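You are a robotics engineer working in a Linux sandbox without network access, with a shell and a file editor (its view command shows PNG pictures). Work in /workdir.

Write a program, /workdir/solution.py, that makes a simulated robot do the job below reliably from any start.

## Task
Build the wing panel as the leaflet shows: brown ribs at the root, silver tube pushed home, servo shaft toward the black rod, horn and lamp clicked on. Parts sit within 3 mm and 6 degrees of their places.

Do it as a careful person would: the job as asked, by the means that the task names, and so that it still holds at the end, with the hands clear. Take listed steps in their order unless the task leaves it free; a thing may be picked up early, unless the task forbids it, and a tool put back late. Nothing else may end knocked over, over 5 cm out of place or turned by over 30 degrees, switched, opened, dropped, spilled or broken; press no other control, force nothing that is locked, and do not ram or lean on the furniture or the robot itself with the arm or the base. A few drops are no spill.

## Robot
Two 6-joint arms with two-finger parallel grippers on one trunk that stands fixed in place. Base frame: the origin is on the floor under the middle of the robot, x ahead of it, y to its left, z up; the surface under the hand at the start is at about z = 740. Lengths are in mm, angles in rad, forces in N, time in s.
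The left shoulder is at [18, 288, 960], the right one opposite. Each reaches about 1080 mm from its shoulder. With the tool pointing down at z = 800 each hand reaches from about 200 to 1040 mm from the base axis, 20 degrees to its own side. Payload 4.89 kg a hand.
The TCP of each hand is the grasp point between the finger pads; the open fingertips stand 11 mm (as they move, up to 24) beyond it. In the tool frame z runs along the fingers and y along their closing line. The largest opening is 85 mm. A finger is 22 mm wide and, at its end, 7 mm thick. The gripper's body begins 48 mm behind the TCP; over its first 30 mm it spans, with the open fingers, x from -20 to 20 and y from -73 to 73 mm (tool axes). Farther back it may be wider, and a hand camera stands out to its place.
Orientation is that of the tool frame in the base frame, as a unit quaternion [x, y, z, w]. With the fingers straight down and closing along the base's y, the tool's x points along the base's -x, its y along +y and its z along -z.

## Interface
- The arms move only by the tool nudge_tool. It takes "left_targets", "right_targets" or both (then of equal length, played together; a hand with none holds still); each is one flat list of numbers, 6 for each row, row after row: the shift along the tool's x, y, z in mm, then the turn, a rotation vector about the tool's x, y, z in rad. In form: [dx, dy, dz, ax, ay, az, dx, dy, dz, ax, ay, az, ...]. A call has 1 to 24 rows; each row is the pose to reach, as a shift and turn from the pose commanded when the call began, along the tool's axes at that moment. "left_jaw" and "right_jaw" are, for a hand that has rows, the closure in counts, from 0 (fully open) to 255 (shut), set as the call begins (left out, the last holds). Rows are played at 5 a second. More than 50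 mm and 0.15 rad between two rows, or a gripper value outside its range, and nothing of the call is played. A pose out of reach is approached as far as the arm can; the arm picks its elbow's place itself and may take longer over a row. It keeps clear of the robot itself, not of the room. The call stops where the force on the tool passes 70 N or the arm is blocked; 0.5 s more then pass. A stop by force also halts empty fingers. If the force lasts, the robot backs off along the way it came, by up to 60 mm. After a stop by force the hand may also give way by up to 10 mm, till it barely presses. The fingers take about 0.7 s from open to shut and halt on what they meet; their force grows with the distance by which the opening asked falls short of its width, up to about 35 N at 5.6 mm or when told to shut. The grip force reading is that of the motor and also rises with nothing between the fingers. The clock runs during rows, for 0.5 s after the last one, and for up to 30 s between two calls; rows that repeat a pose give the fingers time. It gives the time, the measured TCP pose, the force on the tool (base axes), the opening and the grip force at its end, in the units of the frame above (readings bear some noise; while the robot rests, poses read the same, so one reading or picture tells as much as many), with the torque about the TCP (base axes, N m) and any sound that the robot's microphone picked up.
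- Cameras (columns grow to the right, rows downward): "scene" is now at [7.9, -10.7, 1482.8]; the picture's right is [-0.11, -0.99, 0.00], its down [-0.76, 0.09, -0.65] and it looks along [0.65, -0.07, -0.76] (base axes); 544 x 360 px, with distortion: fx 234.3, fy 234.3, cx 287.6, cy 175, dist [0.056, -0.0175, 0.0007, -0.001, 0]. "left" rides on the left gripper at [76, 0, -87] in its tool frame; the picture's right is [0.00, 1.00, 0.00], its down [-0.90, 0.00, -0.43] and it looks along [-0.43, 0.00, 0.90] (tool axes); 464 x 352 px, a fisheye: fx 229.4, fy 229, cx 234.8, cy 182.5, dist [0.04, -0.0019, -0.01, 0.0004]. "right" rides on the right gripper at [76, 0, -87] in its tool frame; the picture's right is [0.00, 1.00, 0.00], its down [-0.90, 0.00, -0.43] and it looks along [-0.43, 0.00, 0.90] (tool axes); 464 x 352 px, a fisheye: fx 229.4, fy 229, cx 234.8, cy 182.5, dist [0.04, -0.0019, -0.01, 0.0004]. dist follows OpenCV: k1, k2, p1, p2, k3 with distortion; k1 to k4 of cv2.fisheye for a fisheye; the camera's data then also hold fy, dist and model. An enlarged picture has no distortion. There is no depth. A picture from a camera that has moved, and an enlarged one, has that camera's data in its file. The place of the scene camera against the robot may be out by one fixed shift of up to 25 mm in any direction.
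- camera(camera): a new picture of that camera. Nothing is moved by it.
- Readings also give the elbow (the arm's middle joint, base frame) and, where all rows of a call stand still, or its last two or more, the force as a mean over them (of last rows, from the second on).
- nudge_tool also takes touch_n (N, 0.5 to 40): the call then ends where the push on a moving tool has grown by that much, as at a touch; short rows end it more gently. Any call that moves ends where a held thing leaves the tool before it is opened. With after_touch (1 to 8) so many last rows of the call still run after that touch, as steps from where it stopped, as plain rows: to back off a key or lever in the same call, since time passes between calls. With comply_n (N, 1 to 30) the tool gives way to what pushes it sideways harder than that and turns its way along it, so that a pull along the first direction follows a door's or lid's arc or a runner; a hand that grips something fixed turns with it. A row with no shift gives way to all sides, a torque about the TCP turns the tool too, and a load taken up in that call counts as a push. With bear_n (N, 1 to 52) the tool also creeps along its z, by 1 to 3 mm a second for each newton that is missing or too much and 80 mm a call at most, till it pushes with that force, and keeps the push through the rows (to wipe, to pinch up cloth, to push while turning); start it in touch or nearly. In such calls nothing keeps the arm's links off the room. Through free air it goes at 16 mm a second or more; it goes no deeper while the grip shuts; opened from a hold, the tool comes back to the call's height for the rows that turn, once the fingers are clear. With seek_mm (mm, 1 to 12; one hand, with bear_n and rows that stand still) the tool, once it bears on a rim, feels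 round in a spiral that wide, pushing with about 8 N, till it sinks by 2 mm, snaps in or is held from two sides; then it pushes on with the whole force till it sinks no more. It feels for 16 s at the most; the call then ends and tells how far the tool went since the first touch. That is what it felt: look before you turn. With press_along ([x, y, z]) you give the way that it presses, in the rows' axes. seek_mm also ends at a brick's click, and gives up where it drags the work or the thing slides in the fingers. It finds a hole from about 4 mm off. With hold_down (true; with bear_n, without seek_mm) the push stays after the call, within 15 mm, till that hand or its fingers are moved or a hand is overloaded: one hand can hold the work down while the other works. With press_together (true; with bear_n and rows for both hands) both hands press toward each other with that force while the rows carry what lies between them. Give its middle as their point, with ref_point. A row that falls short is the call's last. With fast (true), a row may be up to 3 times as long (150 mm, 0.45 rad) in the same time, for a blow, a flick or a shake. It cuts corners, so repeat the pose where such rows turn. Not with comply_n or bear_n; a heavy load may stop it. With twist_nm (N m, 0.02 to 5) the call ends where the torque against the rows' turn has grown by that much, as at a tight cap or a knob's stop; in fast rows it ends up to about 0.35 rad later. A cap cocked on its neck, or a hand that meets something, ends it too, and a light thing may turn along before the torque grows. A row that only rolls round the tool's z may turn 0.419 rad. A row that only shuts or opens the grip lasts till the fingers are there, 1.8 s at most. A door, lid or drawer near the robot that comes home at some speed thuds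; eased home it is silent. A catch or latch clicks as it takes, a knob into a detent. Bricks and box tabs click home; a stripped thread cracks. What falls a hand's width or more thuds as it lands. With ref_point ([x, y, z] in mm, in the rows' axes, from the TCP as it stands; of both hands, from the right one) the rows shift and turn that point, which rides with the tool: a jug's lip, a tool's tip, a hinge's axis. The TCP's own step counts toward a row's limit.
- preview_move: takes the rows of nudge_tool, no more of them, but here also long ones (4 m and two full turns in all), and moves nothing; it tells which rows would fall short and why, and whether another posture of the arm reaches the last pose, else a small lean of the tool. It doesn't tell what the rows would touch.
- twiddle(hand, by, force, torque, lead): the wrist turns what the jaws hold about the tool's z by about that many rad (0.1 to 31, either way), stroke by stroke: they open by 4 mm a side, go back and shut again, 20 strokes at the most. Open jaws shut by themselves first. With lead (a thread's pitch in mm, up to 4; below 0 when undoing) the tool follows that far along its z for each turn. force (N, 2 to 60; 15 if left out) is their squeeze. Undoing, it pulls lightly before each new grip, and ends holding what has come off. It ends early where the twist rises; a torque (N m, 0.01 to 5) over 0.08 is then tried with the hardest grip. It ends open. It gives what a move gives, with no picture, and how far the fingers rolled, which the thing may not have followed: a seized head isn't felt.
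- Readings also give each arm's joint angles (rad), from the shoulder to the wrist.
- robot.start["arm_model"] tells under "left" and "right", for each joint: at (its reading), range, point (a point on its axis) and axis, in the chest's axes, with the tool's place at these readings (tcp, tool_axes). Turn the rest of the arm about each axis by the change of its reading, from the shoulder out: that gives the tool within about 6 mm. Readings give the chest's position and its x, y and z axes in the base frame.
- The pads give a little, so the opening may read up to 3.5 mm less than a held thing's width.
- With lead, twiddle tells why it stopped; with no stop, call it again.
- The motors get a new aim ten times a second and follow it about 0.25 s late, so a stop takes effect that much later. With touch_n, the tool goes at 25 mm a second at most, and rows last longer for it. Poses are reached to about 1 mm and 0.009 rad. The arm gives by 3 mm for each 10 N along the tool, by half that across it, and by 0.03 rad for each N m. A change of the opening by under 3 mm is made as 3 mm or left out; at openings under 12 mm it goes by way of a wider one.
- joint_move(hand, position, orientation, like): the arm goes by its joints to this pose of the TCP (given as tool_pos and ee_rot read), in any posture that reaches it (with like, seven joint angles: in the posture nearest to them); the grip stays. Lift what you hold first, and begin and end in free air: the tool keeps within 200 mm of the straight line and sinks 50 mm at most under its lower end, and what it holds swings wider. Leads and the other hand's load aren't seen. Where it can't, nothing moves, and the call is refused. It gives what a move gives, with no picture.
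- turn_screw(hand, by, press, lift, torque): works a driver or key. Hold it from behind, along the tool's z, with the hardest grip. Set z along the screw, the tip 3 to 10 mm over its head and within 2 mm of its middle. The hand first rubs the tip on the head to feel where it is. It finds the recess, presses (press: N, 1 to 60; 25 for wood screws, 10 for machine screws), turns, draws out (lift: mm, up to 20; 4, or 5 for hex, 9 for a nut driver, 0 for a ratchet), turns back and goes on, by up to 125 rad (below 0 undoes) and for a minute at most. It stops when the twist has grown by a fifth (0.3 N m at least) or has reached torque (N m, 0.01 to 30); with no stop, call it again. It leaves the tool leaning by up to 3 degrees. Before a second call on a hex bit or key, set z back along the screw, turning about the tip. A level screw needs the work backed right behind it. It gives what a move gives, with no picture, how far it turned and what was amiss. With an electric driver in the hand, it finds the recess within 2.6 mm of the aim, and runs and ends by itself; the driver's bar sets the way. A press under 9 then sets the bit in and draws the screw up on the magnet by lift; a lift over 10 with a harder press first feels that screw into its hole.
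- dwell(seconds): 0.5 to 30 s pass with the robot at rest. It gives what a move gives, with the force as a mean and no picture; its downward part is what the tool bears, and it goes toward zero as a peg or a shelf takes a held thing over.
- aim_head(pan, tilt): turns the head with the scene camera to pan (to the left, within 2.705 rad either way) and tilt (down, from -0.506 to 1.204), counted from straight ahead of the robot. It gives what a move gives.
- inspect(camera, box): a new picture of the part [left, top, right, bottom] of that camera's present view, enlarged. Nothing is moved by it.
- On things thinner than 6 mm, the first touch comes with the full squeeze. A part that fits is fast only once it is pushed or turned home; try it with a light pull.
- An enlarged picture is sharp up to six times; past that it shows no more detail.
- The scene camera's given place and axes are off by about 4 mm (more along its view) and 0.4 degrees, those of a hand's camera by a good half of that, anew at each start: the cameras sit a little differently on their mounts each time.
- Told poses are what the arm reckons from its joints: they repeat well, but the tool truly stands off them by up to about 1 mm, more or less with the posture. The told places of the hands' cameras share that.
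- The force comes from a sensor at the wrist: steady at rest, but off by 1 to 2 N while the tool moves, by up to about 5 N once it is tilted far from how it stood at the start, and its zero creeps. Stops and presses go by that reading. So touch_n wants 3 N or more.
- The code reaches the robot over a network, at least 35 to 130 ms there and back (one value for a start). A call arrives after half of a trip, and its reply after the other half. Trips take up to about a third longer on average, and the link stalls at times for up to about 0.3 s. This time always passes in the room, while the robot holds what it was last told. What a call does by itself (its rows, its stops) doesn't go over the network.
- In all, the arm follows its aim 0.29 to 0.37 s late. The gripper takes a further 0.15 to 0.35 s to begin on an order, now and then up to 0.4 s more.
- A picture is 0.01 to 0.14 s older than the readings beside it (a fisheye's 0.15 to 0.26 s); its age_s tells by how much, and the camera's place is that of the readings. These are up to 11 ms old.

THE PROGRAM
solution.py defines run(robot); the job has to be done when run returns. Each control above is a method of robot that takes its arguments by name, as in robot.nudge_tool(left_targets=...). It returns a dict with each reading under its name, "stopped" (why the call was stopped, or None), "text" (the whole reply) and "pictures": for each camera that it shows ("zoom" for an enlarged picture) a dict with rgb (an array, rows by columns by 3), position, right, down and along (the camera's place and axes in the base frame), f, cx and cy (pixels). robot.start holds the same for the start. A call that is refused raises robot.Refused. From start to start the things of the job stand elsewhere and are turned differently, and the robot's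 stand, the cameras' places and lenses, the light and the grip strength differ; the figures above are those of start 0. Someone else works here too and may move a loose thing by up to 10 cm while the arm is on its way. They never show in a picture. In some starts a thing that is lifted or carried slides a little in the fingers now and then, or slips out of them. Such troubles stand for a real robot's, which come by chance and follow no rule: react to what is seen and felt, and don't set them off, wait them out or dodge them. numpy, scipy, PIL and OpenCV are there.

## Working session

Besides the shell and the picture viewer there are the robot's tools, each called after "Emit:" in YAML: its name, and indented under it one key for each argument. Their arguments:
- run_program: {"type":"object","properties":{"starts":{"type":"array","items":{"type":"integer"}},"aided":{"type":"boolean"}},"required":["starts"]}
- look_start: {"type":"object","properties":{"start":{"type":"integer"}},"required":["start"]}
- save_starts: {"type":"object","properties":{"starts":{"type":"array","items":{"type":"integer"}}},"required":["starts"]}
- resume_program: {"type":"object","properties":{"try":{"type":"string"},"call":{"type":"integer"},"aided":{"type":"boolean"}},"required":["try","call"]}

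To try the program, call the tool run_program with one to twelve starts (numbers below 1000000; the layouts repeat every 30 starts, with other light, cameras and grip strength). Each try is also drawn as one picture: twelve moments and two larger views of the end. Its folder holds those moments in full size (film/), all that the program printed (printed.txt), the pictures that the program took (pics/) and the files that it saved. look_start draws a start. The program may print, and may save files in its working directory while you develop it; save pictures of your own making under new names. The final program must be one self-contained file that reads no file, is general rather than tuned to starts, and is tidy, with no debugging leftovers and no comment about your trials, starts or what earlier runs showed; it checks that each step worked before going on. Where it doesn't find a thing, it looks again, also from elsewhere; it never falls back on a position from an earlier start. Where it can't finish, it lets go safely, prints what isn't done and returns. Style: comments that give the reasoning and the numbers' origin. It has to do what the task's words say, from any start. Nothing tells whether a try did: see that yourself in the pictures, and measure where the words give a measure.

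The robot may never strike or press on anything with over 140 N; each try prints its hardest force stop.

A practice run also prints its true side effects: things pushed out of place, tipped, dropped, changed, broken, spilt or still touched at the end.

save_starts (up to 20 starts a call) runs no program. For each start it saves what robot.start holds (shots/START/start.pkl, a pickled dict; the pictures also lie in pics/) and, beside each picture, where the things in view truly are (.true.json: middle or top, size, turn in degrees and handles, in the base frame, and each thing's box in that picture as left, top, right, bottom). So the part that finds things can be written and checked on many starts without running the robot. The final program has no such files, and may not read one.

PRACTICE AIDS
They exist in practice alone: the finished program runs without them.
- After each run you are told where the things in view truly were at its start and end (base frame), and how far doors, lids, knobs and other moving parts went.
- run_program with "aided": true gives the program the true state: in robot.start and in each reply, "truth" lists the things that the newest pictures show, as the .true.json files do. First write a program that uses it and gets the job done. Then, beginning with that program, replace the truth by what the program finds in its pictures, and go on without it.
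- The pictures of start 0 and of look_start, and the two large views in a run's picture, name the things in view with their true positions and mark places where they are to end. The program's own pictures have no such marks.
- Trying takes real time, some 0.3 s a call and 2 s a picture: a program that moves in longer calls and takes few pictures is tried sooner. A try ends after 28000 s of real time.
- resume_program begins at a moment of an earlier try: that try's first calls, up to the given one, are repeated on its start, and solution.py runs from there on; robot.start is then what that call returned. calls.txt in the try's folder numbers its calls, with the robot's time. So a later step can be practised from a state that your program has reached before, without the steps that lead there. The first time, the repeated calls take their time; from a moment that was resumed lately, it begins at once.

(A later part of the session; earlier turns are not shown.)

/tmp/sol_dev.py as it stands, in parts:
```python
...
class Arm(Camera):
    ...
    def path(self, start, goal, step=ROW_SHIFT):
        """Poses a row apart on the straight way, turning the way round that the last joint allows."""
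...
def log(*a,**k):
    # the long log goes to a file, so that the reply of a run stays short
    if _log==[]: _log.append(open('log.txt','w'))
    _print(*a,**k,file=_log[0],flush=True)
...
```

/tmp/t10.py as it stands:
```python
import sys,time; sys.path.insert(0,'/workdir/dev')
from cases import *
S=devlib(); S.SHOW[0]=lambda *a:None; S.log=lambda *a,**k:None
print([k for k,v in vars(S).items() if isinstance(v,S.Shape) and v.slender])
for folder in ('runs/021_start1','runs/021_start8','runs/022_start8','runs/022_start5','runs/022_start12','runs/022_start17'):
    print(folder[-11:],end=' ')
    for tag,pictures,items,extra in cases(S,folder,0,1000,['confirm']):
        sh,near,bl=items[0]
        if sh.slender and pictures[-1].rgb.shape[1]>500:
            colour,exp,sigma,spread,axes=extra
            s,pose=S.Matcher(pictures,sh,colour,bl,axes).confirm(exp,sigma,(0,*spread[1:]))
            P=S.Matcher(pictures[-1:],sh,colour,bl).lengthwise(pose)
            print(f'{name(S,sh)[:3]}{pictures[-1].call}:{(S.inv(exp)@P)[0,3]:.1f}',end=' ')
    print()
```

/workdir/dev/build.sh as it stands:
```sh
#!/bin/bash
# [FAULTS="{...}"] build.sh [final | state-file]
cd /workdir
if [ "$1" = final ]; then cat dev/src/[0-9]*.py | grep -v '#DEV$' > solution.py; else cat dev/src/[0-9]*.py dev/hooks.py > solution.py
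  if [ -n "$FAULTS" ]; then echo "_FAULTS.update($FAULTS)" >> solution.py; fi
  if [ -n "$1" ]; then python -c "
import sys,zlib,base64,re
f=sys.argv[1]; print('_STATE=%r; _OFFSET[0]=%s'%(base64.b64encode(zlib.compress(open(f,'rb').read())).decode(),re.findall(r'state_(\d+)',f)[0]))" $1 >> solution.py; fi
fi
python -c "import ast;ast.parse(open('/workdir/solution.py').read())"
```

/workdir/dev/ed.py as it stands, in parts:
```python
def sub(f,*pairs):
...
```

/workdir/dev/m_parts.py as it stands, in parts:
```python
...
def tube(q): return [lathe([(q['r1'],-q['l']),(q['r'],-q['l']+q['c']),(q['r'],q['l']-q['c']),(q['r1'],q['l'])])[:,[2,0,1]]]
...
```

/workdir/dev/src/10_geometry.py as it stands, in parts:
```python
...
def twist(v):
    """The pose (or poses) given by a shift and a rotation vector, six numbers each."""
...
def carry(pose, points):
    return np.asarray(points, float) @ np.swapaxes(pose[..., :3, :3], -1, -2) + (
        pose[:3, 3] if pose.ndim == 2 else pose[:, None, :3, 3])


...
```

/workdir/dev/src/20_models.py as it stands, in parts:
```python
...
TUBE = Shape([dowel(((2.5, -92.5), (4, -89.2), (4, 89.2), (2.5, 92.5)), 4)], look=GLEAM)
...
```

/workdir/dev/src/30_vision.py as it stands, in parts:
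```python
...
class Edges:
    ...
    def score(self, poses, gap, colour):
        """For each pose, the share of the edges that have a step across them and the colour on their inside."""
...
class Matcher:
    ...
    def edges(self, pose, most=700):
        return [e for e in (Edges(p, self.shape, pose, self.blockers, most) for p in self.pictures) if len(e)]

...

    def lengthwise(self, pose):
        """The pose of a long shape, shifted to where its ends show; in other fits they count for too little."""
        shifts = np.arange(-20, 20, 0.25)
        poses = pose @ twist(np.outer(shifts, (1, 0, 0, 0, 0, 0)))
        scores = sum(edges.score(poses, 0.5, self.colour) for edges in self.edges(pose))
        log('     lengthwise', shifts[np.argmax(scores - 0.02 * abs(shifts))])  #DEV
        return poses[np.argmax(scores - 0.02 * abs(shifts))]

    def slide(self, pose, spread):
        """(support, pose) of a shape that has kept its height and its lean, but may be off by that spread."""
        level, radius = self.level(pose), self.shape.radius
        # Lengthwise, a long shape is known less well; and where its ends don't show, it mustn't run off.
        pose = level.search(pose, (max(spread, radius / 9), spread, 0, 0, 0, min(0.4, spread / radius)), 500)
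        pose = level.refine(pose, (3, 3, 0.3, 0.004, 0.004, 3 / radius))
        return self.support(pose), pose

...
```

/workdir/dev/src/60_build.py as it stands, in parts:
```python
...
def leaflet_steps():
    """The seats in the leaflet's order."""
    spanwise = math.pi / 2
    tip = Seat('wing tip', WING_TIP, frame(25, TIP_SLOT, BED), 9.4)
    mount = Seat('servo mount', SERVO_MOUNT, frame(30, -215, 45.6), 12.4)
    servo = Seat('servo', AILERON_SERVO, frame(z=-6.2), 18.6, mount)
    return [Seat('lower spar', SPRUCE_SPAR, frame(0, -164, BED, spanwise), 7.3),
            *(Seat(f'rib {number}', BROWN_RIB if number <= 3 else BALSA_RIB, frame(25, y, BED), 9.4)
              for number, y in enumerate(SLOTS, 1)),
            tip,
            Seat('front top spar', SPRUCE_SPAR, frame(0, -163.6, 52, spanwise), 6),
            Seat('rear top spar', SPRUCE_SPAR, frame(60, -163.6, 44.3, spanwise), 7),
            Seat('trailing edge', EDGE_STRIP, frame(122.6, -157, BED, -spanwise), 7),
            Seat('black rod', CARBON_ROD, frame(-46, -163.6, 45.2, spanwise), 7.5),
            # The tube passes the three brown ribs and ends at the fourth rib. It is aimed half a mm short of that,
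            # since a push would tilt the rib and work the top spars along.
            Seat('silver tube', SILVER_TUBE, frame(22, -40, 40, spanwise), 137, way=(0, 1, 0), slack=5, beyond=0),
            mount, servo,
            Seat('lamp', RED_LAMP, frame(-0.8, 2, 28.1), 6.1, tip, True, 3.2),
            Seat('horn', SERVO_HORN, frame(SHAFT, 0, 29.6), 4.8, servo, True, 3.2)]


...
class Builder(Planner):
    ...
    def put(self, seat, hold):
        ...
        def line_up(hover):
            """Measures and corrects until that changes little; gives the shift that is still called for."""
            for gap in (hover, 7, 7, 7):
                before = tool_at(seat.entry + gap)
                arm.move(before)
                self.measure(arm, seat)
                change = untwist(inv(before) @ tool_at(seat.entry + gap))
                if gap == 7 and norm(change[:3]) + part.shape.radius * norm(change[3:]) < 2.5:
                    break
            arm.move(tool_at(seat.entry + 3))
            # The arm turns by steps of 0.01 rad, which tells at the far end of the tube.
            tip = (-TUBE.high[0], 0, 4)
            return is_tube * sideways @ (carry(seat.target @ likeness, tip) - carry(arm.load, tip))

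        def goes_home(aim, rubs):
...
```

```bash
cd /workdir; grep -v "near\|ways\|fits" runs/022_start12/log.txt | sed -n '2,/== silver/p' | cut -c1-150 | grep -v "^   sight\|closed\|spots" | sed 's/stopped in row.*/T/' | awk '/== rib [2346]/{skip=1} /== rib [157]|== wing|== front|== rear|== trail|== black|== lower/{skip=0} !skip' | head -90;  python dev/cases.py runs/022_start12 432 432 2 1.3 confirm
```

```text
   grasp right [51.5  0.   3. ] dir [ 0.  0. -1.] w 10.0 lean 0.0 roll 1.15 cost 0.9 call 49
   DROP at [ -50.39 -164.26   64.59    0.08   -0.2   -89.94] width 0.0 call 56
lower spar: the spar slipped out of the fingers
   discover [ -51. -174.   15.] 0.6 (array([ -51.21, -171.78,   14.85]), array([ 0.05, -1.  , -0.  ]), array([-0.02, -0.  ,  1.  ])) call 73
   grasp left [51.5  0.   3. ] dir [ 0.  0. -1.] w 10.0 lean 0.02 roll -1.31 cost 4.9 call 84
   held [ 1.89  0.23  3.02 -0.01  0.83 -0.58] 0.55 jig [768.98 265.5  738.36] call 95
   held [ 0.13 -0.01 -0.11 -0.   -0.01 -0.03] 0.56 jig [768.97 265.39 738.28] call 98
   feel [0. 0.] [-0.13 -0.09  6.64  0.13  0.06 -0.19] [0.1, 0.6, 1.6] T
   held [-0.29 -0.63  0.24 -0.01  0.52  0.4 ] 0.58 jig [768.88 265.49 738.13] call 104
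   held [ 0.14 -0.2   0.   -0.01  0.15  0.01] 0.6 jig [768.84 265.55 738.24] call 107
   feel [0. 0.] [ 0.02 -0.67  6.04  0.11 -0.09  0.23] [-0.4, 0.5, 1.1] T
   feel [1. 0.] [-0.08 -0.97  5.94  0.11 -0.09  0.23] [-0.8, 0.6, 1.9] T
   feel [-1.  0.] [ 0.1   0.7   0.6   0.11 -0.25 -0.09] [-0.1, -0.1, 1.0] T
   placed [-0.25 -0.03  0.11 -0.    0.02  0.15] 0.67
== rib 1 call 118 t 158.2
   grasp left [-48.   0.  19.] dir [ 0.39  0.   -0.92] w 4.0 lean 0.4 roll 0.67 cost 4.0 call 125
   held [-0.26  0.56 -0.01 -0.01 -0.01 -0.51] 0.36 jig [769.37 266.21 738.58] call 136
   feel [0. 0.] [ 0.47 -0.41  0.48  0.04 -0.05  0.03] [0.6, -0.2, 0.2] T
   placed [0.32 0.   0.06 0.04 0.09 0.3 ] 0.49
== rib 5 call 219 t 289.4
   grasp right [ 0.  0. 19.] dir [ 0.  0. -1.] w 4.0 lean 0.0 roll -0.0 cost 0.0 call 226
   DROP at [  82.11 -495.81   45.51   -0.21   -0.08    4.34] width 0.0 call 231
rib 5: the balsa rib slipped out of the fingers
   discover [  70. -499.   15.] 0.65 (array([  80.9 , -496.97,   19.7 ]), array([ 1.  ,  0.08, -0.  ]), array([0., 0., 1.])) call 248
   grasp right [ 0.  0. 19.] dir [ 0.  0. -1.] w 4.0 lean 0.0 roll -0.0 cost 0.0 call 255
   held [ 0.09 -0.45  0.12  0.1   0.1  -0.09] 0.67 jig [768.8  265.04 739.81] call 265
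   feel [0. 0.] [-0.43  0.32  0.    0.24  0.2  -0.31] [0.5, 0.1, 0.5] T
   placed [-0.3   0.13  0.07  0.01  0.1  -0.35] 0.7
== rib 7 call 296 t 385.8
   grasp right [ 0.  0. 19.] dir [ 0.  0. -1.] w 4.0 lean 0.0 roll 0.11 cost 0.0 call 303
   held [-0.26 -0.45  0.3  -0.08  0.22 -0.18] 0.66 jig [768.86 265.35 739.74] call 313
   feel [0. 0.] [ 0.11  0.1  -0.65  0.06  0.13 -0.19] [0.0, 0.5, 0.2] T
   placed [ 0.07  0.17  0.08 -0.13  0.09 -0.16] 0.6
== wing tip call 320 t 414.7
   grasp right [ 0.  0. 17.] dir [ 0.  0. -1.] w 22.0 lean 0.0 roll 1.31 cost 0.1 call 327
   held [ 0.05 -0.08  0.41 -0.07  0.22  0.  ] 0.49 jig [769.14 265.62 740.14] call 337
   feel [0. 0.] [-0.09 -0.08 -0.01 -0.04 -0.1  -0.01] [0.0, 0.4, 0.5] T
   placed [-0.5   0.06  0.04 -0.08  0.   -0.03] 0.51
== front top spar call 344 t 445.0
   grasp left [6.5 0.  3. ] dir [ 0.  0. -1.] w 10.0 lean 0.0 roll -1.18 cost 0.1 call 357
   held [ 0.21 -0.64  0.12  0.    0.28 -0.17] 0.7 jig [768.53 265.66 738.28] call 368
   held [-0.33 -0.59  0.25 -0.01 -0.01  0.15] 0.71 jig [769.09 265.46 738.48] call 371
   feel [0. 0.] [-0.15 -0.5   6.86 -0.27  0.28  0.15] [0.4, 0.2, 2.0] T
   held [ 0.19  0.45 -0.55 -0.    0.11 -0.09] 0.66 jig [768.64 265.46 738.16] call 377
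   held [ 0.08 -0.45  0.06 -0.    0.02  0.01] 0.72 jig [768.74 265.5  738.19] call 380
   feel [0. 0.] [ 0.25  0.47  0.83 -0.2  -0.    0.07] [0.0, 0.2, 0.5] T
   placed [ 0.11  0.03  0.11 -0.01  0.08  0.25] 0.72
== rear top spar call 387 t 493.3
   grasp left [6.5 0.  3. ] dir [ 0.  0. -1.] w 10.0 lean 0.0 roll -1.16 cost 0.1 call 398
   held [ 1.93 -0.23  1.66 -0.01  0.65 -0.45] 0.59 jig [768.89 265.17 738.42] call 409
   held [ 0.15 -0.08 -0.08 -0.01  0.02 -0.02] 0.57 jig [768.74 265.2  738.69] call 412
   feel [0. 0.] [-0.27 -0.58  4.74 -0.06  0.27 -0.07] [-0.4, 0.1, 1.3] T
   held [-0.14 -0.22 -0.13 -0.01  0.35  0.16] 0.58 jig [768.66 265.12 738.26] call 418
   held [ 0.03 -0.3  -0.   -0.01  0.13 -0.07] 0.55 jig [768.82 265.12 738.37] call 421
   feel [0. 0.] [-0.31 -0.94  5.   -0.08  0.26  0.01] [0.3, 0.5, 1.9] T
   feel [1. 0.] [-0.69 -1.21  4.9  -0.32  0.18 -0.15] [0.1, 0.4, 2.1] T
   feel [-1.  0.] [-0.08  0.81  0.88 -0.24 -0.06 -0.15] [0.2, -0.1, 1.4] T
   placed [-0.12  0.09  0.12 -0.01  0.1   0.29] 0.64
== trailing edge call 432 t 540.8
   grasp left [-44.5   0.    2. ] dir [ 0.  0. -1.] w 25.0 lean 0.0 roll -0.1 cost 0.0 call 443
   held [-1.5   0.02  2.98  1.67 -0.16 -0.16] 0.63 jig [769.03 264.81 738.57] call 454
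   held [-0.64 -0.2  -0.33 -0.35 -0.52 -0.53] 0.73 jig [768.75 265.07 738.3 ] call 457
   held [ 0.18  0.18  0.03  0.01 -0.06  0.04] 0.74 jig [768.89 264.81 738.4 ] call 460
   feel [0. 0.] [-0.21 -0.73  2.7   0.14  0.11 -0.11] [-1.8, 0.9, 1.2] T
   held [ 0.32 -0.07  1.32  1.66 -1.54 -0.26] 0.69 jig [768.92 264.71 738.39] call 466
   held [-0.25  0.24  0.03 -0.01  0.01  0.09] 0.68 jig [768.9  264.88 738.6 ] call 469
   feel [0. 0.] [ 0.2   0.01  5.12  0.16 -0.29 -0.2 ] [-0.8, 0.1, 0.6] T
   feel [1. 0.] [ 0.41 -0.18  3.54 -0.08 -0.05 -0.2 ] [-1.3, 0.7, 1.9] T
   feel [-1.  0.] [ 0.17 -1.24  2.05 -0.01  0.35 -0.46] [-0.1, 0.2, 0.1] T
   feel [0. 1.] [-0.64 -0.56  0.93  0.07  0.1  -0.53] [-1.0, 0.4, 1.1] T
   placed [-0.3   1.07  0.15  0.05 -0.    0.05] 0.65
== black rod call 482 t 596.2
   grasp left [ 6.5 -0.   3. ] dir [ 0.  0. -1.] w 6.0 lean 0.0 roll -0.04 cost 0.0 call 493
   held [ 3.18 -0.23  1.76  0.    0.97 -0.48] 0.55 jig [768.84 265.84 737.92] call 504
   held [-0.13 -0.11 -0.04  0.    0.01 -0.  ] 0.55 jig [768.83 265.66 738.15] call 507
   feel [0. 0.] [-0.33  0.6   3.17 -0.03  0.03 -0.21] [-0.4, 0.6, 0.2] T
   held [ 0.09 -0.14  0.22 -0.01  1.78 -0.1 ] 0.59 jig [768.89 265.93 738.06] call 513
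   held [-0.15 -0.16  0.05 -0.01 -0.04  0.25] 0.55 jig [768.72 265.66 738.41] call 516
   feel [0. 0.] [ 0.16  0.66 -1.    0.05  0.23 -0.19] [-0.8, 0.5, 2.1] T
   placed [-0.43 -1.06  0.    0.01  0.02 -0.06] 0.68
== silver tube call 523 t 643.1
```

View /tmp/m.png

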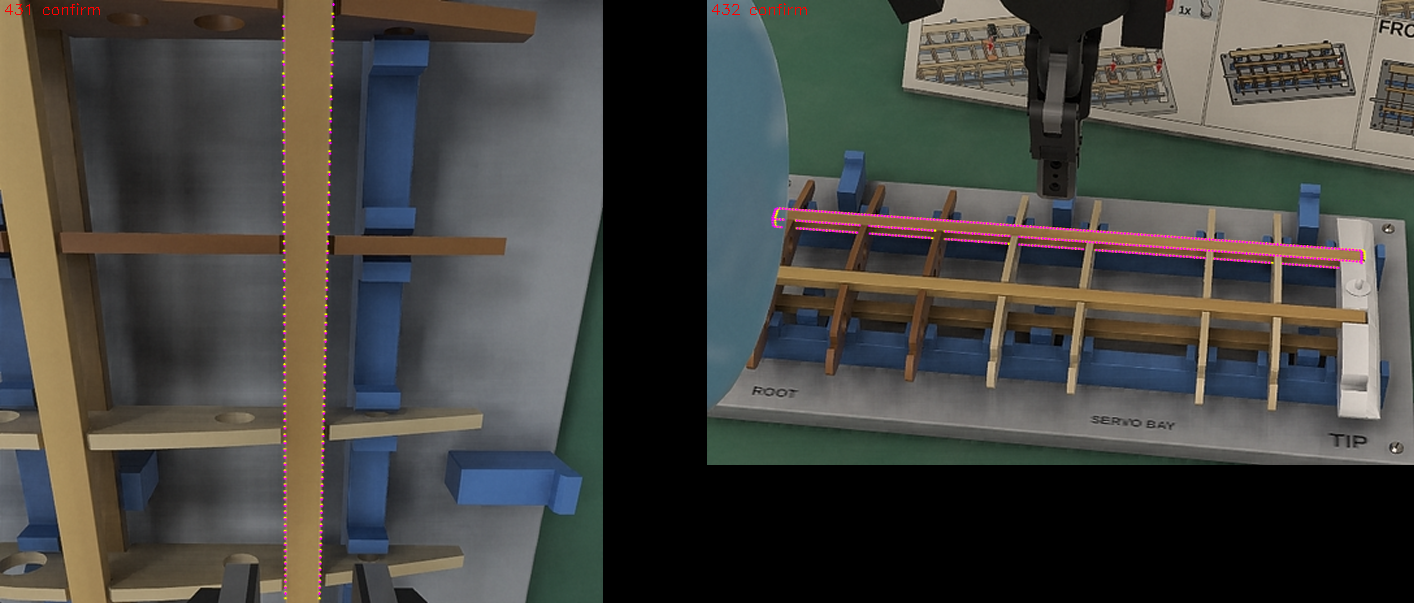

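```bash
cd /workdir; cat > /tmp/e3.py <<'E'
import sys; sys.path.insert(0,'/workdir/dev')
from ed import sub
sub('30_vision.py',
('    def lengthwise(self, pose):','    def slide('),
'''    def lengthwise(self, pose):
        """The pose of a long shape, shifted to where its ends show; in other fits they count for too little.

        The place where an arm begins to hide the shape looks like an end too, so the smaller shift is preferred."""
        shifts = np.arange(-20, 20, 0.25)
        poses = pose @ twist(np.outer(shifts, (1, 0, 0, 0, 0, 0)))
        scores = sum(edges.score(poses, 0.5, self.colour) for edges in self.edges(pose)) - 0.08 * abs(shifts)
        log('     lengthwise', shifts[scores.argmax()], round(scores.max() - scores[80], 1))  #DEV
        return poses[scores.argmax()]

''')
sub('60_build.py',
'''            # since a push would tilt the rib and work the top spars along.
''','''            # since a push would tilt the rib and work the top spars along. It is lined up with its tip over the mat.
''',
"spanwise), 137, way","spanwise), 160, way",
'''            # The arm turns by steps of 0.01 rad, which tells at the far end of the tube.
            tip = (-TUBE.high[0], 0, 4)
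            return is_tube * sideways @ (carry(seat.target @ likeness, tip) - carry(arm.load, tip))
''','''            # The arm shifts by whole mm, and turns by steps of 0.01 rad, which tells at the far end of the tube.
            lead = (-TUBE.high[0], 0, 4) if is_tube else part.shape.middle
            return np.round(sideways @ (carry(seat.target @ likeness, lead) - carry(arm.load, lead)))
''')
E
python /tmp/e3.py; dev/build.sh; python /tmp/t10.py | tail -2
```

```text
022_start12 SPA95:1.8 SPA98:0.4 SPA104:-0.3 SPA107:0.1 SPA118:-0.2 SPA368:0.2 SPA371:-0.3 SPA377:0.2 SPA380:0.1 SPA387:-0.1 SPA409:1.8 SPA412:0.6 SPA418:0.1 SPA421:0.5 SPA432:-0.1 STR454:-1.2 STR457:-0.6 STR460:0.2 STR466:0.3 STR469:-0.3 STR482:0.4 ROD504:2.2 ROD507:-0.1 ROD513:0.1 ROD516:0.1 ROD523:-0.9 
022_start17 SPA101:-1.7 SPA104:0.3 SPA111:0.1 SPA338:0.7 SPA341:0.5 SPA348:-0.4 SPA370:0.1 SPA373:0.5 SPA380:-0.6 STR402:-0.5 STR405:0.0 STR412:0.3 ROD434:1.1 ROD437:0.3 ROD444:-1.6 TUB464:0.8 TUB467:3.3 TUB483:-0.0 
```

Emit:
run_program:
  starts: [5,12,17,9]
  aided: true

```text
start 5: the program ran to its end; ended at 747 s after 539 calls; force stops 0; side effects: none; picture: runs/023_start5/film.png
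truly, at the start (base frame, mm): spruce spar middle [487.0, 120.0, 757.0], turned -90.0 degrees; spruce spar middle [521.0, 120.0, 757.0], turned -90.0 degrees; spruce spar middle [555.0, 119.0, 757.0], turned -90.0 degrees; plywood rib middle [740.0, -319.0, 759.0], turned -66.0 degrees; plywood rib middle [703.0, -237.0, 759.0], turned -66.0 degrees; plywood rib middle [765.0, -373.0, 759.0], turned -66.0 degrees; balsa rib middle [691.0, -209.0, 759.0], turned -66.0 degrees; balsa rib middle [728.0, -291.0, 759.0], turned -66.0 degrees; balsa rib middle [753.0, -346.0, 759.0], turned -66.0 degrees; balsa rib middle [716.0, -264.0, 759.0], turned -66.0 degrees; white wing tip middle [539.0, -311.0, 757.0], turned 5.0 degrees; carbon rod middle [753.0, 447.0, 757.0], turned 4.0 degrees; aluminium joiner tube middle [756.0, 411.0, 758.0], turned 4.0 degrees; trailing edge strip middle [751.0, 490.0, 756.0], turned 4.0 degrees; servo mount middle [840.0, 352.0, 747.0], turned -113.0 degrees; aileron servo middle [556.0, 358.0, 757.0], turned 26.0 degrees
truly, at the end (base frame, mm): spruce spar middle [729.0, 101.0, 787.0], turned -90.0 degrees; spruce spar middle [668.0, 101.0, 795.0], turned -90.0 degrees; spruce spar middle [668.0, 101.0, 773.0], turned -90.0 degrees; plywood rib middle [693.0, 220.0, 784.0], turned -90.0 degrees; plywood rib middle [693.0, 265.0, 784.0], turned -90.0 degrees; plywood rib middle [693.0, 175.0, 784.0], turned -90.0 degrees; balsa rib middle [693.0, 130.0, 784.0], turned -90.0 degrees; balsa rib middle [693.0, 15.0, 784.0], turned -90.0 degrees; balsa rib middle [693.0, -25.0, 784.0], turned -90.0 degrees; balsa rib middle [693.0, 85.0, 784.0], turned -90.0 degrees; white wing tip middle [693.0, -72.0, 787.0], turned -90.0 degrees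; carbon rod middle [622.0, 101.0, 788.0], turned -90.0 degrees; aluminium joiner tube middle [690.0, 226.0, 783.0], turned 90.0 degrees; trailing edge strip middle [791.0, 108.0, 772.0], turned -90.0 degrees; servo mount middle [699.0, 49.0, 793.0], turned -90.0 degrees; aileron servo middle [700.0, 49.0, 797.0], turned 0.0 degrees
The wing panel is built.

start 12: the program ran to its end; ended at 833 s after 614 calls; force stops 0; side effects: none; picture: runs/023_start12/film.png
truly, at the start (base frame, mm): spruce spar middle [580.0, 79.0, 757.0], turned -87.0 degrees; spruce spar middle [614.0, 81.0, 757.0], turned -87.0 degrees; spruce spar middle [647.0, 83.0, 757.0], turned -87.0 degrees; plywood rib middle [854.0, -291.0, 759.0], turned -86.0 degrees; plywood rib middle [847.0, -201.0, 759.0], turned -86.0 degrees; plywood rib middle [858.0, -351.0, 759.0], turned -86.0 degrees; balsa rib middle [844.0, -172.0, 759.0], turned -86.0 degrees; balsa rib middle [851.0, -261.0, 759.0], turned -86.0 degrees; balsa rib middle [856.0, -321.0, 759.0], turned -86.0 degrees; balsa rib middle [849.0, -231.0, 759.0], turned -86.0 degrees; white wing tip middle [679.0, -232.0, 757.0], turned -10.0 degrees; carbon rod middle [811.0, 450.0, 757.0], turned 10.0 degrees; aluminium joiner tube middle [818.0, 415.0, 758.0], turned 10.0 degrees; trailing edge strip middle [803.0, 493.0, 756.0], turned 10.0 degrees; servo mount middle [726.0, 573.0, 747.0], turned -87.0 degrees; aileron servo middle [605.0, 350.0, 757.0], turned -68.0 degrees
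truly, at the end (base frame, mm): spruce spar middle [829.0, 101.0, 787.0], turned -90.0 degrees; spruce spar middle [768.0, 102.0, 795.0], turned -90.0 degrees; spruce spar middle [768.0, 101.0, 773.0], turned 90.0 degrees; plywood rib middle [793.0, 220.0, 784.0], turned -90.0 degrees; plywood rib middle [793.0, 265.0, 784.0], turned -90.0 degrees; plywood rib middle [793.0, 176.0, 784.0], turned -90.0 degrees; balsa rib middle [793.0, 131.0, 784.0], turned -90.0 degrees; balsa rib middle [793.0, 16.0, 784.0], turned -90.0 degrees; balsa rib middle [793.0, -25.0, 784.0], turned -90.0 degrees; balsa rib middle [793.0, 85.0, 784.0], turned -90.0 degrees; white wing tip middle [793.0, -72.0, 787.0], turned -90.0 degrees; carbon rod middle [723.0, 102.0, 788.0], turned -90.0 degrees; aluminium joiner tube middle [790.0, 225.0, 783.0], turned 90.0 degrees; trailing edge strip middle [891.0, 108.0, 772.0], turned -90.0 degrees; servo mount middle [799.0, 50.0, 793.0], turned -90.0 degrees; aileron servo middle [800.0, 49.0, 797.0], turned 0.0 degrees
rib 6: the balsa rib slipped out of the fingers
The wing panel is built.

start 17: the program ran to its end; ended at 788 s after 597 calls; force stops 0; side effects: none; picture: runs/023_start17/film.png
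truly, at the start (base frame, mm): spruce spar middle [540.0, 177.0, 757.0], turned -87.0 degrees; spruce spar middle [574.0, 179.0, 757.0], turned -87.0 degrees; spruce spar middle [608.0, 181.0, 757.0], turned -87.0 degrees; plywood rib middle [783.0, -219.0, 759.0], turned -88.0 degrees; plywood rib middle [780.0, -129.0, 759.0], turned -88.0 degrees; plywood rib middle [785.0, -279.0, 759.0], turned -88.0 degrees; balsa rib middle [779.0, -99.0, 759.0], turned -88.0 degrees; balsa rib middle [782.0, -189.0, 759.0], turned -88.0 degrees; balsa rib middle [784.0, -249.0, 759.0], turned -88.0 degrees; balsa rib middle [781.0, -159.0, 759.0], turned -88.0 degrees; white wing tip middle [578.0, -181.0, 757.0], turned 41.0 degrees; carbon rod middle [790.0, 575.0, 757.0], turned -13.0 degrees; aluminium joiner tube middle [782.0, 540.0, 758.0], turned -13.0 degrees; trailing edge strip middle [800.0, 617.0, 756.0], turned -13.0 degrees; servo mount middle [846.0, 415.0, 747.0], turned 5.0 degrees; aileron servo middle [694.0, 400.0, 757.0], turned -4.0 degrees
truly, at the end (base frame, mm): spruce spar middle [778.0, 151.0, 787.0], turned -90.0 degrees; spruce spar middle [718.0, 151.0, 795.0], turned -90.0 degrees; spruce spar middle [718.0, 151.0, 773.0], turned 90.0 degrees; plywood rib middle [743.0, 270.0, 784.0], turned -90.0 degrees; plywood rib middle [743.0, 315.0, 784.0], turned -90.0 degrees; plywood rib middle [742.0, 225.0, 784.0], turned -90.0 degrees; balsa rib middle [743.0, 180.0, 784.0], turned -90.0 degrees; balsa rib middle [743.0, 65.0, 784.0], turned -90.0 degrees; balsa rib middle [743.0, 25.0, 784.0], turned -90.0 degrees; balsa rib middle [743.0, 135.0, 784.0], turned -90.0 degrees; white wing tip middle [743.0, -22.0, 787.0], turned -90.0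 degrees; carbon rod middle [672.0, 151.0, 788.0], turned -90.0 degrees; aluminium joiner tube middle [740.0, 276.0, 783.0], turned -90.0 degrees; trailing edge strip middle [841.0, 159.0, 772.0], turned -90.0 degrees; servo mount middle [748.0, 99.0, 793.0], turned -90.0 degrees; aileron servo middle [748.0, 99.0, 797.0], turned 0.0 degrees
The wing panel is built.

start 9: the program ran to its end; ended at 884 s after 669 calls; force stops 0; side effects: none; picture: runs/023_start9/film.png
truly, at the start (base frame, mm): spruce spar middle [485.0, -36.0, 757.0], turned -89.0 degrees; spruce spar middle [519.0, -35.0, 757.0], turned -89.0 degrees; spruce spar middle [553.0, -34.0, 757.0], turned -89.0 degrees; plywood rib middle [730.0, -459.0, 759.0], turned -96.0 degrees; plywood rib middle [739.0, -369.0, 759.0], turned -96.0 degrees; plywood rib middle [723.0, -519.0, 759.0], turned -96.0 degrees; balsa rib middle [742.0, -339.0, 759.0], turned -96.0 degrees; balsa rib middle [733.0, -429.0, 759.0], turned -96.0 degrees; balsa rib middle [726.0, -489.0, 759.0], turned -96.0 degrees; balsa rib middle [736.0, -399.0, 759.0], turned -96.0 degrees; white wing tip middle [553.0, -576.0, 757.0], turned 158.0 degrees; carbon rod middle [772.0, 319.0, 757.0], turned 13.0 degrees; aluminium joiner tube middle [780.0, 284.0, 758.0], turned 13.0 degrees; trailing edge strip middle [762.0, 361.0, 756.0], turned 13.0 degrees; servo mount middle [696.0, 458.0, 747.0], turned -95.0 degrees; aileron servo middle [648.0, 224.0, 757.0], turned 147.0 degrees
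truly, at the end (base frame, mm): spruce spar middle [729.0, -49.0, 787.0], turned -90.0 degrees; spruce spar middle [669.0, -50.0, 795.0], turned -90.0 degrees; spruce spar middle [668.0, -49.0, 773.0], turned -90.0 degrees; plywood rib middle [694.0, 70.0, 784.0], turned -90.0 degrees; plywood rib middle [694.0, 115.0, 784.0], turned -90.0 degrees; plywood rib middle [694.0, 25.0, 784.0], turned -90.0 degrees; balsa rib middle [694.0, -20.0, 784.0], turned -90.0 degrees; balsa rib middle [694.0, -135.0, 784.0], turned -90.0 degrees; balsa rib middle [694.0, -175.0, 784.0], turned -90.0 degrees; balsa rib middle [694.0, -65.0, 784.0], turned -90.0 degrees; white wing tip middle [694.0, -222.0, 787.0], turned -90.0 degrees; carbon rod middle [623.0, -48.0, 788.0], turned -90.0 degrees; aluminium joiner tube middle [691.0, 75.0, 783.0], turned -90.0 degrees; trailing edge strip middle [791.0, -42.0, 772.0], turned -90.0 degrees; servo mount middle [700.0, -103.0, 793.0], turned -90.0 degrees; aileron servo middle [700.0, -102.0, 797.0], turned 0.0 degrees
horn: the horn does not go home
The wing panel is built.
```

```bash
cd /workdir && ls runs | tail -12 && wc -l dev/src/*.py && cat dev/build.sh && cat dev/hooks.py && tail -40 runs/023_start9/log.txt
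```

```text
020_start5
020_start8
021_start1
021_start8
022_start12
022_start17
022_start5
022_start8
023_start12
023_start17
023_start5
023_start9
   203 dev/src/10_geometry.py
   269 dev/src/20_models.py
   462 dev/src/30_vision.py
   272 dev/src/40_robot.py
   277 dev/src/50_job.py
   194 dev/src/55_plan.py
   414 dev/src/60_build.py
  2091 total
#!/bin/bash
# [FAULTS="{...}"] build.sh [final | state-file]
cd /workdir
if [ "$1" = final ]; then cat dev/src/[0-9]*.py | grep -v '#DEV$' > solution.py; else cat dev/src/[0-9]*.py dev/hooks.py > solution.py
  if [ -n "$FAULTS" ]; then echo "_FAULTS.update($FAULTS)" >> solution.py; fi
  if [ -n "$1" ]; then python -c "
import sys,zlib,base64,re
f=sys.argv[1]; print('_STATE=%r; _OFFSET[0]=%s'%(base64.b64encode(zlib.compress(open(f,'rb').read())).decode(),re.findall(r'state_(\d+)',f)[0]))" $1 >> solution.py; fi
fi
python -c "import ast;ast.parse(open('/workdir/solution.py').read())"


# ---- development only
import pickle as _pk, io as _io, base64 as _b64, zlib as _zl
np.set_printoptions(precision=2,suppress=True,linewidth=170,legacy='1.25')
def _pack(r):
    r=dict(r); r['pictures']={k:{**v,'rgb':None} for k,v in r.get('pictures',{}).items()}
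    r.pop('arm_model',None); r['text']=r.get('text','')[:2500]; return r
class _Rec:
    def __init__(s,robot):
        s._r=robot; s.start=robot.start; s.Refused=robot.Refused; s._f=open('rec.pkl','wb'); s.n=0
        _pk.dump(('start',{},_pack(robot.start)),s._f)
    def __getattr__(s,name):
        def f(**k):
            s.n+=1
            r=getattr(s._r,name)(**k)
            _pk.dump((name,k,_pack(r)),s._f); s._f.flush(); return r
        return f
def _names():
    return {k:v for k,v in globals().items() if isinstance(v,(Shape,Kind)) or (isinstance(v,type) and v.__module__==Shape.__module__)}
def snapshot(builder):
    robot=builder.link.robot
    if getattr(robot,'replay',False) is True: return
    builder.link.reply=_pack(builder.link.reply)
    for c in (builder.head,*builder.arms): c.data={**c.data,'rgb':None}
    o=builder.overview; builder.overview=(cv2.imencode('.jpg',cv2.resize(o.rgb,None,fx=.25,fy=.25,interpolation=cv2.INTER_AREA))[1],o.focal/4,o.centre/4,o.pose,o.mat)
    with open(f'state_{robot.n+_OFFSET[0]}.pkl','wb') as f: _pickler(f,robot).dump(builder)
    builder.overview=o
def restore(data,robot):
    names={**_names(),'robot':robot}
    class U(_pk.Unpickler):
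        def persistent_load(s,k): return gripper(*k) if isinstance(k,tuple) else names[k]
    b=U(_io.BytesIO(data)).load()
    if isinstance(getattr(b,'overview',None),tuple): b.overview=Picture(cv2.imdecode(b.overview[0],1),*b.overview[1:4],b.overview[4]); b.overview.mat=MAT
    return b
_run=run; _OFFSET=[0]; _STATE=None
def run(robot):
    robot=robot if getattr(robot,'replay',False) is True else _Rec(robot)
    if _STATE:
        builder=restore(_zl.decompress(_b64.b64decode(_STATE)),robot)
        builder.link.reply={**builder.link.reply,**robot.start}
        fresh=leaflet_steps()
        for old,new in zip(builder.seats,fresh): new.part=old.part
        builder.seats=fresh
        Builder.prepare=lambda self:None
        Builder.__new__=lambda cls,*a:builder
        Builder.__init__=lambda self,*a:None
    _run(robot)
DEG=np.array([1,1,1,57.3,57.3,57.3]); _shown=[0]; SHOW=[None]
_cases=[]
def _pickler(f,robot=None):
    ids={id(v):k for k,v in _names().items()}; ids[id(robot)]='robot'
    class P(_pk.Pickler):
        def persistent_id(s,o): return ids.get(id(o)) or getattr(o,'_key',None) if isinstance(o,Shape) else ids.get(id(o)) if o is not None else None
    return P(f)
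_gripper=gripper
def gripper(*a):
    g=_gripper(*a); g._key=a; return g
_picture=Camera.picture
def _numbered(self,*a):
    p=_picture(self,*a); p.call=self.link.robot.n; p.mat=self.mat; return p
Camera.picture=_numbered
def show(tag,pictures,items,*extra):
    _shown[0]+=1
    if SHOW[0]: return SHOW[0](_shown[0],tag,pictures,items)
    if not _cases: _cases.append(open('cases.pkl','wb'))
    f=_io.BytesIO(); _pickler(f).dump((tag,[(p.call,p.focal,p.centre,p.pose,p.mat,p.blockers) for p in pictures],items,extra))
    _pk.dump(f.getvalue(),_cases[0]); _cases[0].flush()
_print=print; _log=[]
def log(*a,**k):
    # the long log goes to a file, so that the reply of a run stays short
    if _log==[]: _log.append(open('log.txt','w'))
    _print(*a,**k,file=_log[0],flush=True)
def print(*a,**k):
    log(*a,**k); _print(*a,**k)
# fault injection: the fingers are opened for a moment somewhere along a carry
_FAULTS={}; _fault={'rng':None,'due':{}}
_grasp=Builder.grasp
def _faulty_grasp(self,part,hold):
    _grasp(self,part,hold)
    if _fault['rng'] is None: _fault['rng']=np.random.default_rng([_FAULTS.get('seed',0),int(abs(self.left.jig[1,3])*7)])
    rng=_fault['rng']; p=_FAULTS.get(part.kind.name,_FAULTS.get('all',0)); first=not hasattr(part,'_tried'); part._tried=True
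    _fault['due'][hold.arm.name]=int(rng.integers(2,_FAULTS.get('rows',22))) if first and rng.random()<p else None
Builder.grasp=_faulty_grasp
_play=Arm.play
def _faulty_play(self,poses,opening=None,**o):
    due=_fault['due'].get(self.name)
    if due is None or not self.held or o: return _play(self,poses,opening,**o)
    if due>=len(poses):
        _fault['due'][self.name]-=len(poses); return _play(self,poses,opening,**o)
    _fault['due'][self.name]=None; log('   INJECT')
    if due>1: _play(self,poses[:due-1])
    _play(self,poses[max(due-1,0):due+2],self.width+12)
    _play(self,[self.tool],0); return _play(self,[self.tool])
Arm.play=_faulty_play
   press 18 [ 1.7  -1.29 -2.37] [-2.6, -0.4, 19.6] 
   press 24 [ 1.7  -1.29 -2.37] [-2.4, -0.3, 19.7] 
   press 30 [ 1.6  -1.29 -2.37] [-1.3, -0.2, 19.8] 
     near 0.47 [-0.02  0.03  0.06 -0.    0.    0.03] far 0.47 [-0.03  0.03  0.07 -0.    0.    0.03]
     near 0.42 [-0.21  0.16 -0.03 -0.04  0.01  0.1 ] far 0.42 [-0.14  0.09  1.34 -0.09  0.35  0.17]
   held [-0.21  0.16 -0.03 -0.04  0.01  0.1 ] 0.42 jig [668.   114.79 739.17] call 576
   base [ 0.2  -0.26 -0.    0.06  0.08  0.13]
   feel [-2.  1.] [ 1.01 -0.28  0.75 -0.37 -1.31  0.03] [1.6, -0.5, 2.5] stopped in row 9 (left hand): the force on the tool changed by as much as was asked; the commanded pose now lies on the row's line, as far along as the tool got
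   press 12 [ 1.23 -1.32 -0.67] [0.9, -0.4, 4.1] 
   press 18 [ 1.23 -1.42 -2.36] [-3.5, 0.5, 19.9] 
   press 24 [ 1.33 -1.62 -2.36] [-3.0, 0.1, 19.7] 
   press 30 [ 1.23 -1.72 -2.36] [-1.6, -0.3, 19.8] 
horn: the horn does not go home
   lay down [ 190.   -230.      2.43   -0.     -0.    -90.01] call 583
     near 0.48 [ 0.25  0.2  -0.24  0.   -0.   -0.01] far 0.48 [ 0.31  0.18 -0.28  0.   -0.   -0.01]
   spots [(0.4, array([ 181., -236.])), (1.1, array([ 122., -366.])), (2.9, array([104.,  29.])), (4.9, array([ -57., -116.])), (6.0, array([ 113., -985.])), (6.2, array([  223., -1054.]))]
     near 0.33 [-0.35  0.21  0.01 -0.    0.    0.02] far 0.35 [-0.76  0.51  0.71 -0.    0.    0.01]
     fits [(1.06, 0.65), (1.0, 0.6), (1.0, 0.6), (0.98, 0.57), (0.98, 0.57)] cover 0.82 odd 0.0
   discover [ 181. -236.   15.] 0.65 (array([ 190.28, -239.58,    3.41]), array([-0.02, -0.93, -0.37]), array([ 0.26, -0.36,  0.89])) call 610
     ways [0.6, 0.52, 0.27, 0.33, 0.39, 0.32, 0.29, 0.45]
   sight [ 0.12  0.2   0.08  0.75  0.51 -1.81] 0.6
   drag right [ 190.62 -234.8    36.77] [ -0.82 -14.98   0.  ] call 614
   dragged [ -0.33 -13.23  -2.45] [0.2, 2.0, 4.7] None
     near 0.48 [ 0.08 -0.01 -0.04  0.   -0.   -0.  ] far 0.48 [ 0.06  0.01 -0.01  0.   -0.   -0.02]
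   spots [(0.4, array([ 181., -250.])), (1.0, array([ 122., -366.])), (3.0, array([104.,  29.])), (4.9, array([ -57., -115.])), (5.8, array([ 113., -985.])), (6.0, array([  223., -1053.]))]
     near 0.55 [ 0.58  0.13  0.17  0.   -0.   -0.03] far 0.56 [ 0.89  0.07 -0.11  0.   -0.   -0.05]
     fits [(0.91, 0.5), (0.91, 0.5), (0.91, 0.5), (0.91, 0.5), (0.91, 0.5)] cover 0.7 odd 0.0
   discover [ 181. -250.   15.] 0.5 (array([ 188.3 , -251.57,    4.53]), array([-0.03, -1.  ,  0.  ]), array([-0.,  0.,  1.])) call 640
     ways [0.55, 0.55, 0.31, 0.28, 0.28, 0.31, 0.28, 0.35]
   sight [-0.42 -0.22 -0.02  0.   -0.    1.56] 0.55
   grasp right [0.  0.  4.5] dir [ 0.  0. -1.] w 11.0 lean 0.0 roll 1.37 cost 1.3 call 649
   closed 10.7 miss [ 0.24 -0.18 -0.4   0.18  0.15 -0.01] force [0.8, -0.2, -0.4]
     near 0.49 [-0.47 -0.09  0.15 -0.   -0.   -0.03] far 0.49 [-0.47 -0.09  0.15 -0.   -0.   -0.03]
     near 0.48 [-0.38  0.31  0.   -0.01 -0.03  0.05] far 0.47 [-1.25  0.32 -1.17 -0.    0.34  0.03]
   held [-0.38  0.31  0.   -0.01 -0.03  0.05] 0.48 jig [668.13 114.94 739.31] call 659
   base [ 0.59 -0.89 -0.01  0.15  0.07  0.22]
   feel [0. 0.] [ 0.42  0.16  1.35 -0.32 -0.01 -0.23] [0.3, -0.7, 1.0] stopped in row 8 (right hand): the force on the tool changed by as much as was asked; the commanded pose now lies on the row's line, as far along as the tool got
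   press 12 [0.62 0.5  1.15] [-0.1, -0.4, 2.5] 
   press 18 [ 0.02  0.6  -0.26] [-0.2, -0.5, 2.8] heard: snap
The wing panel is built.
```

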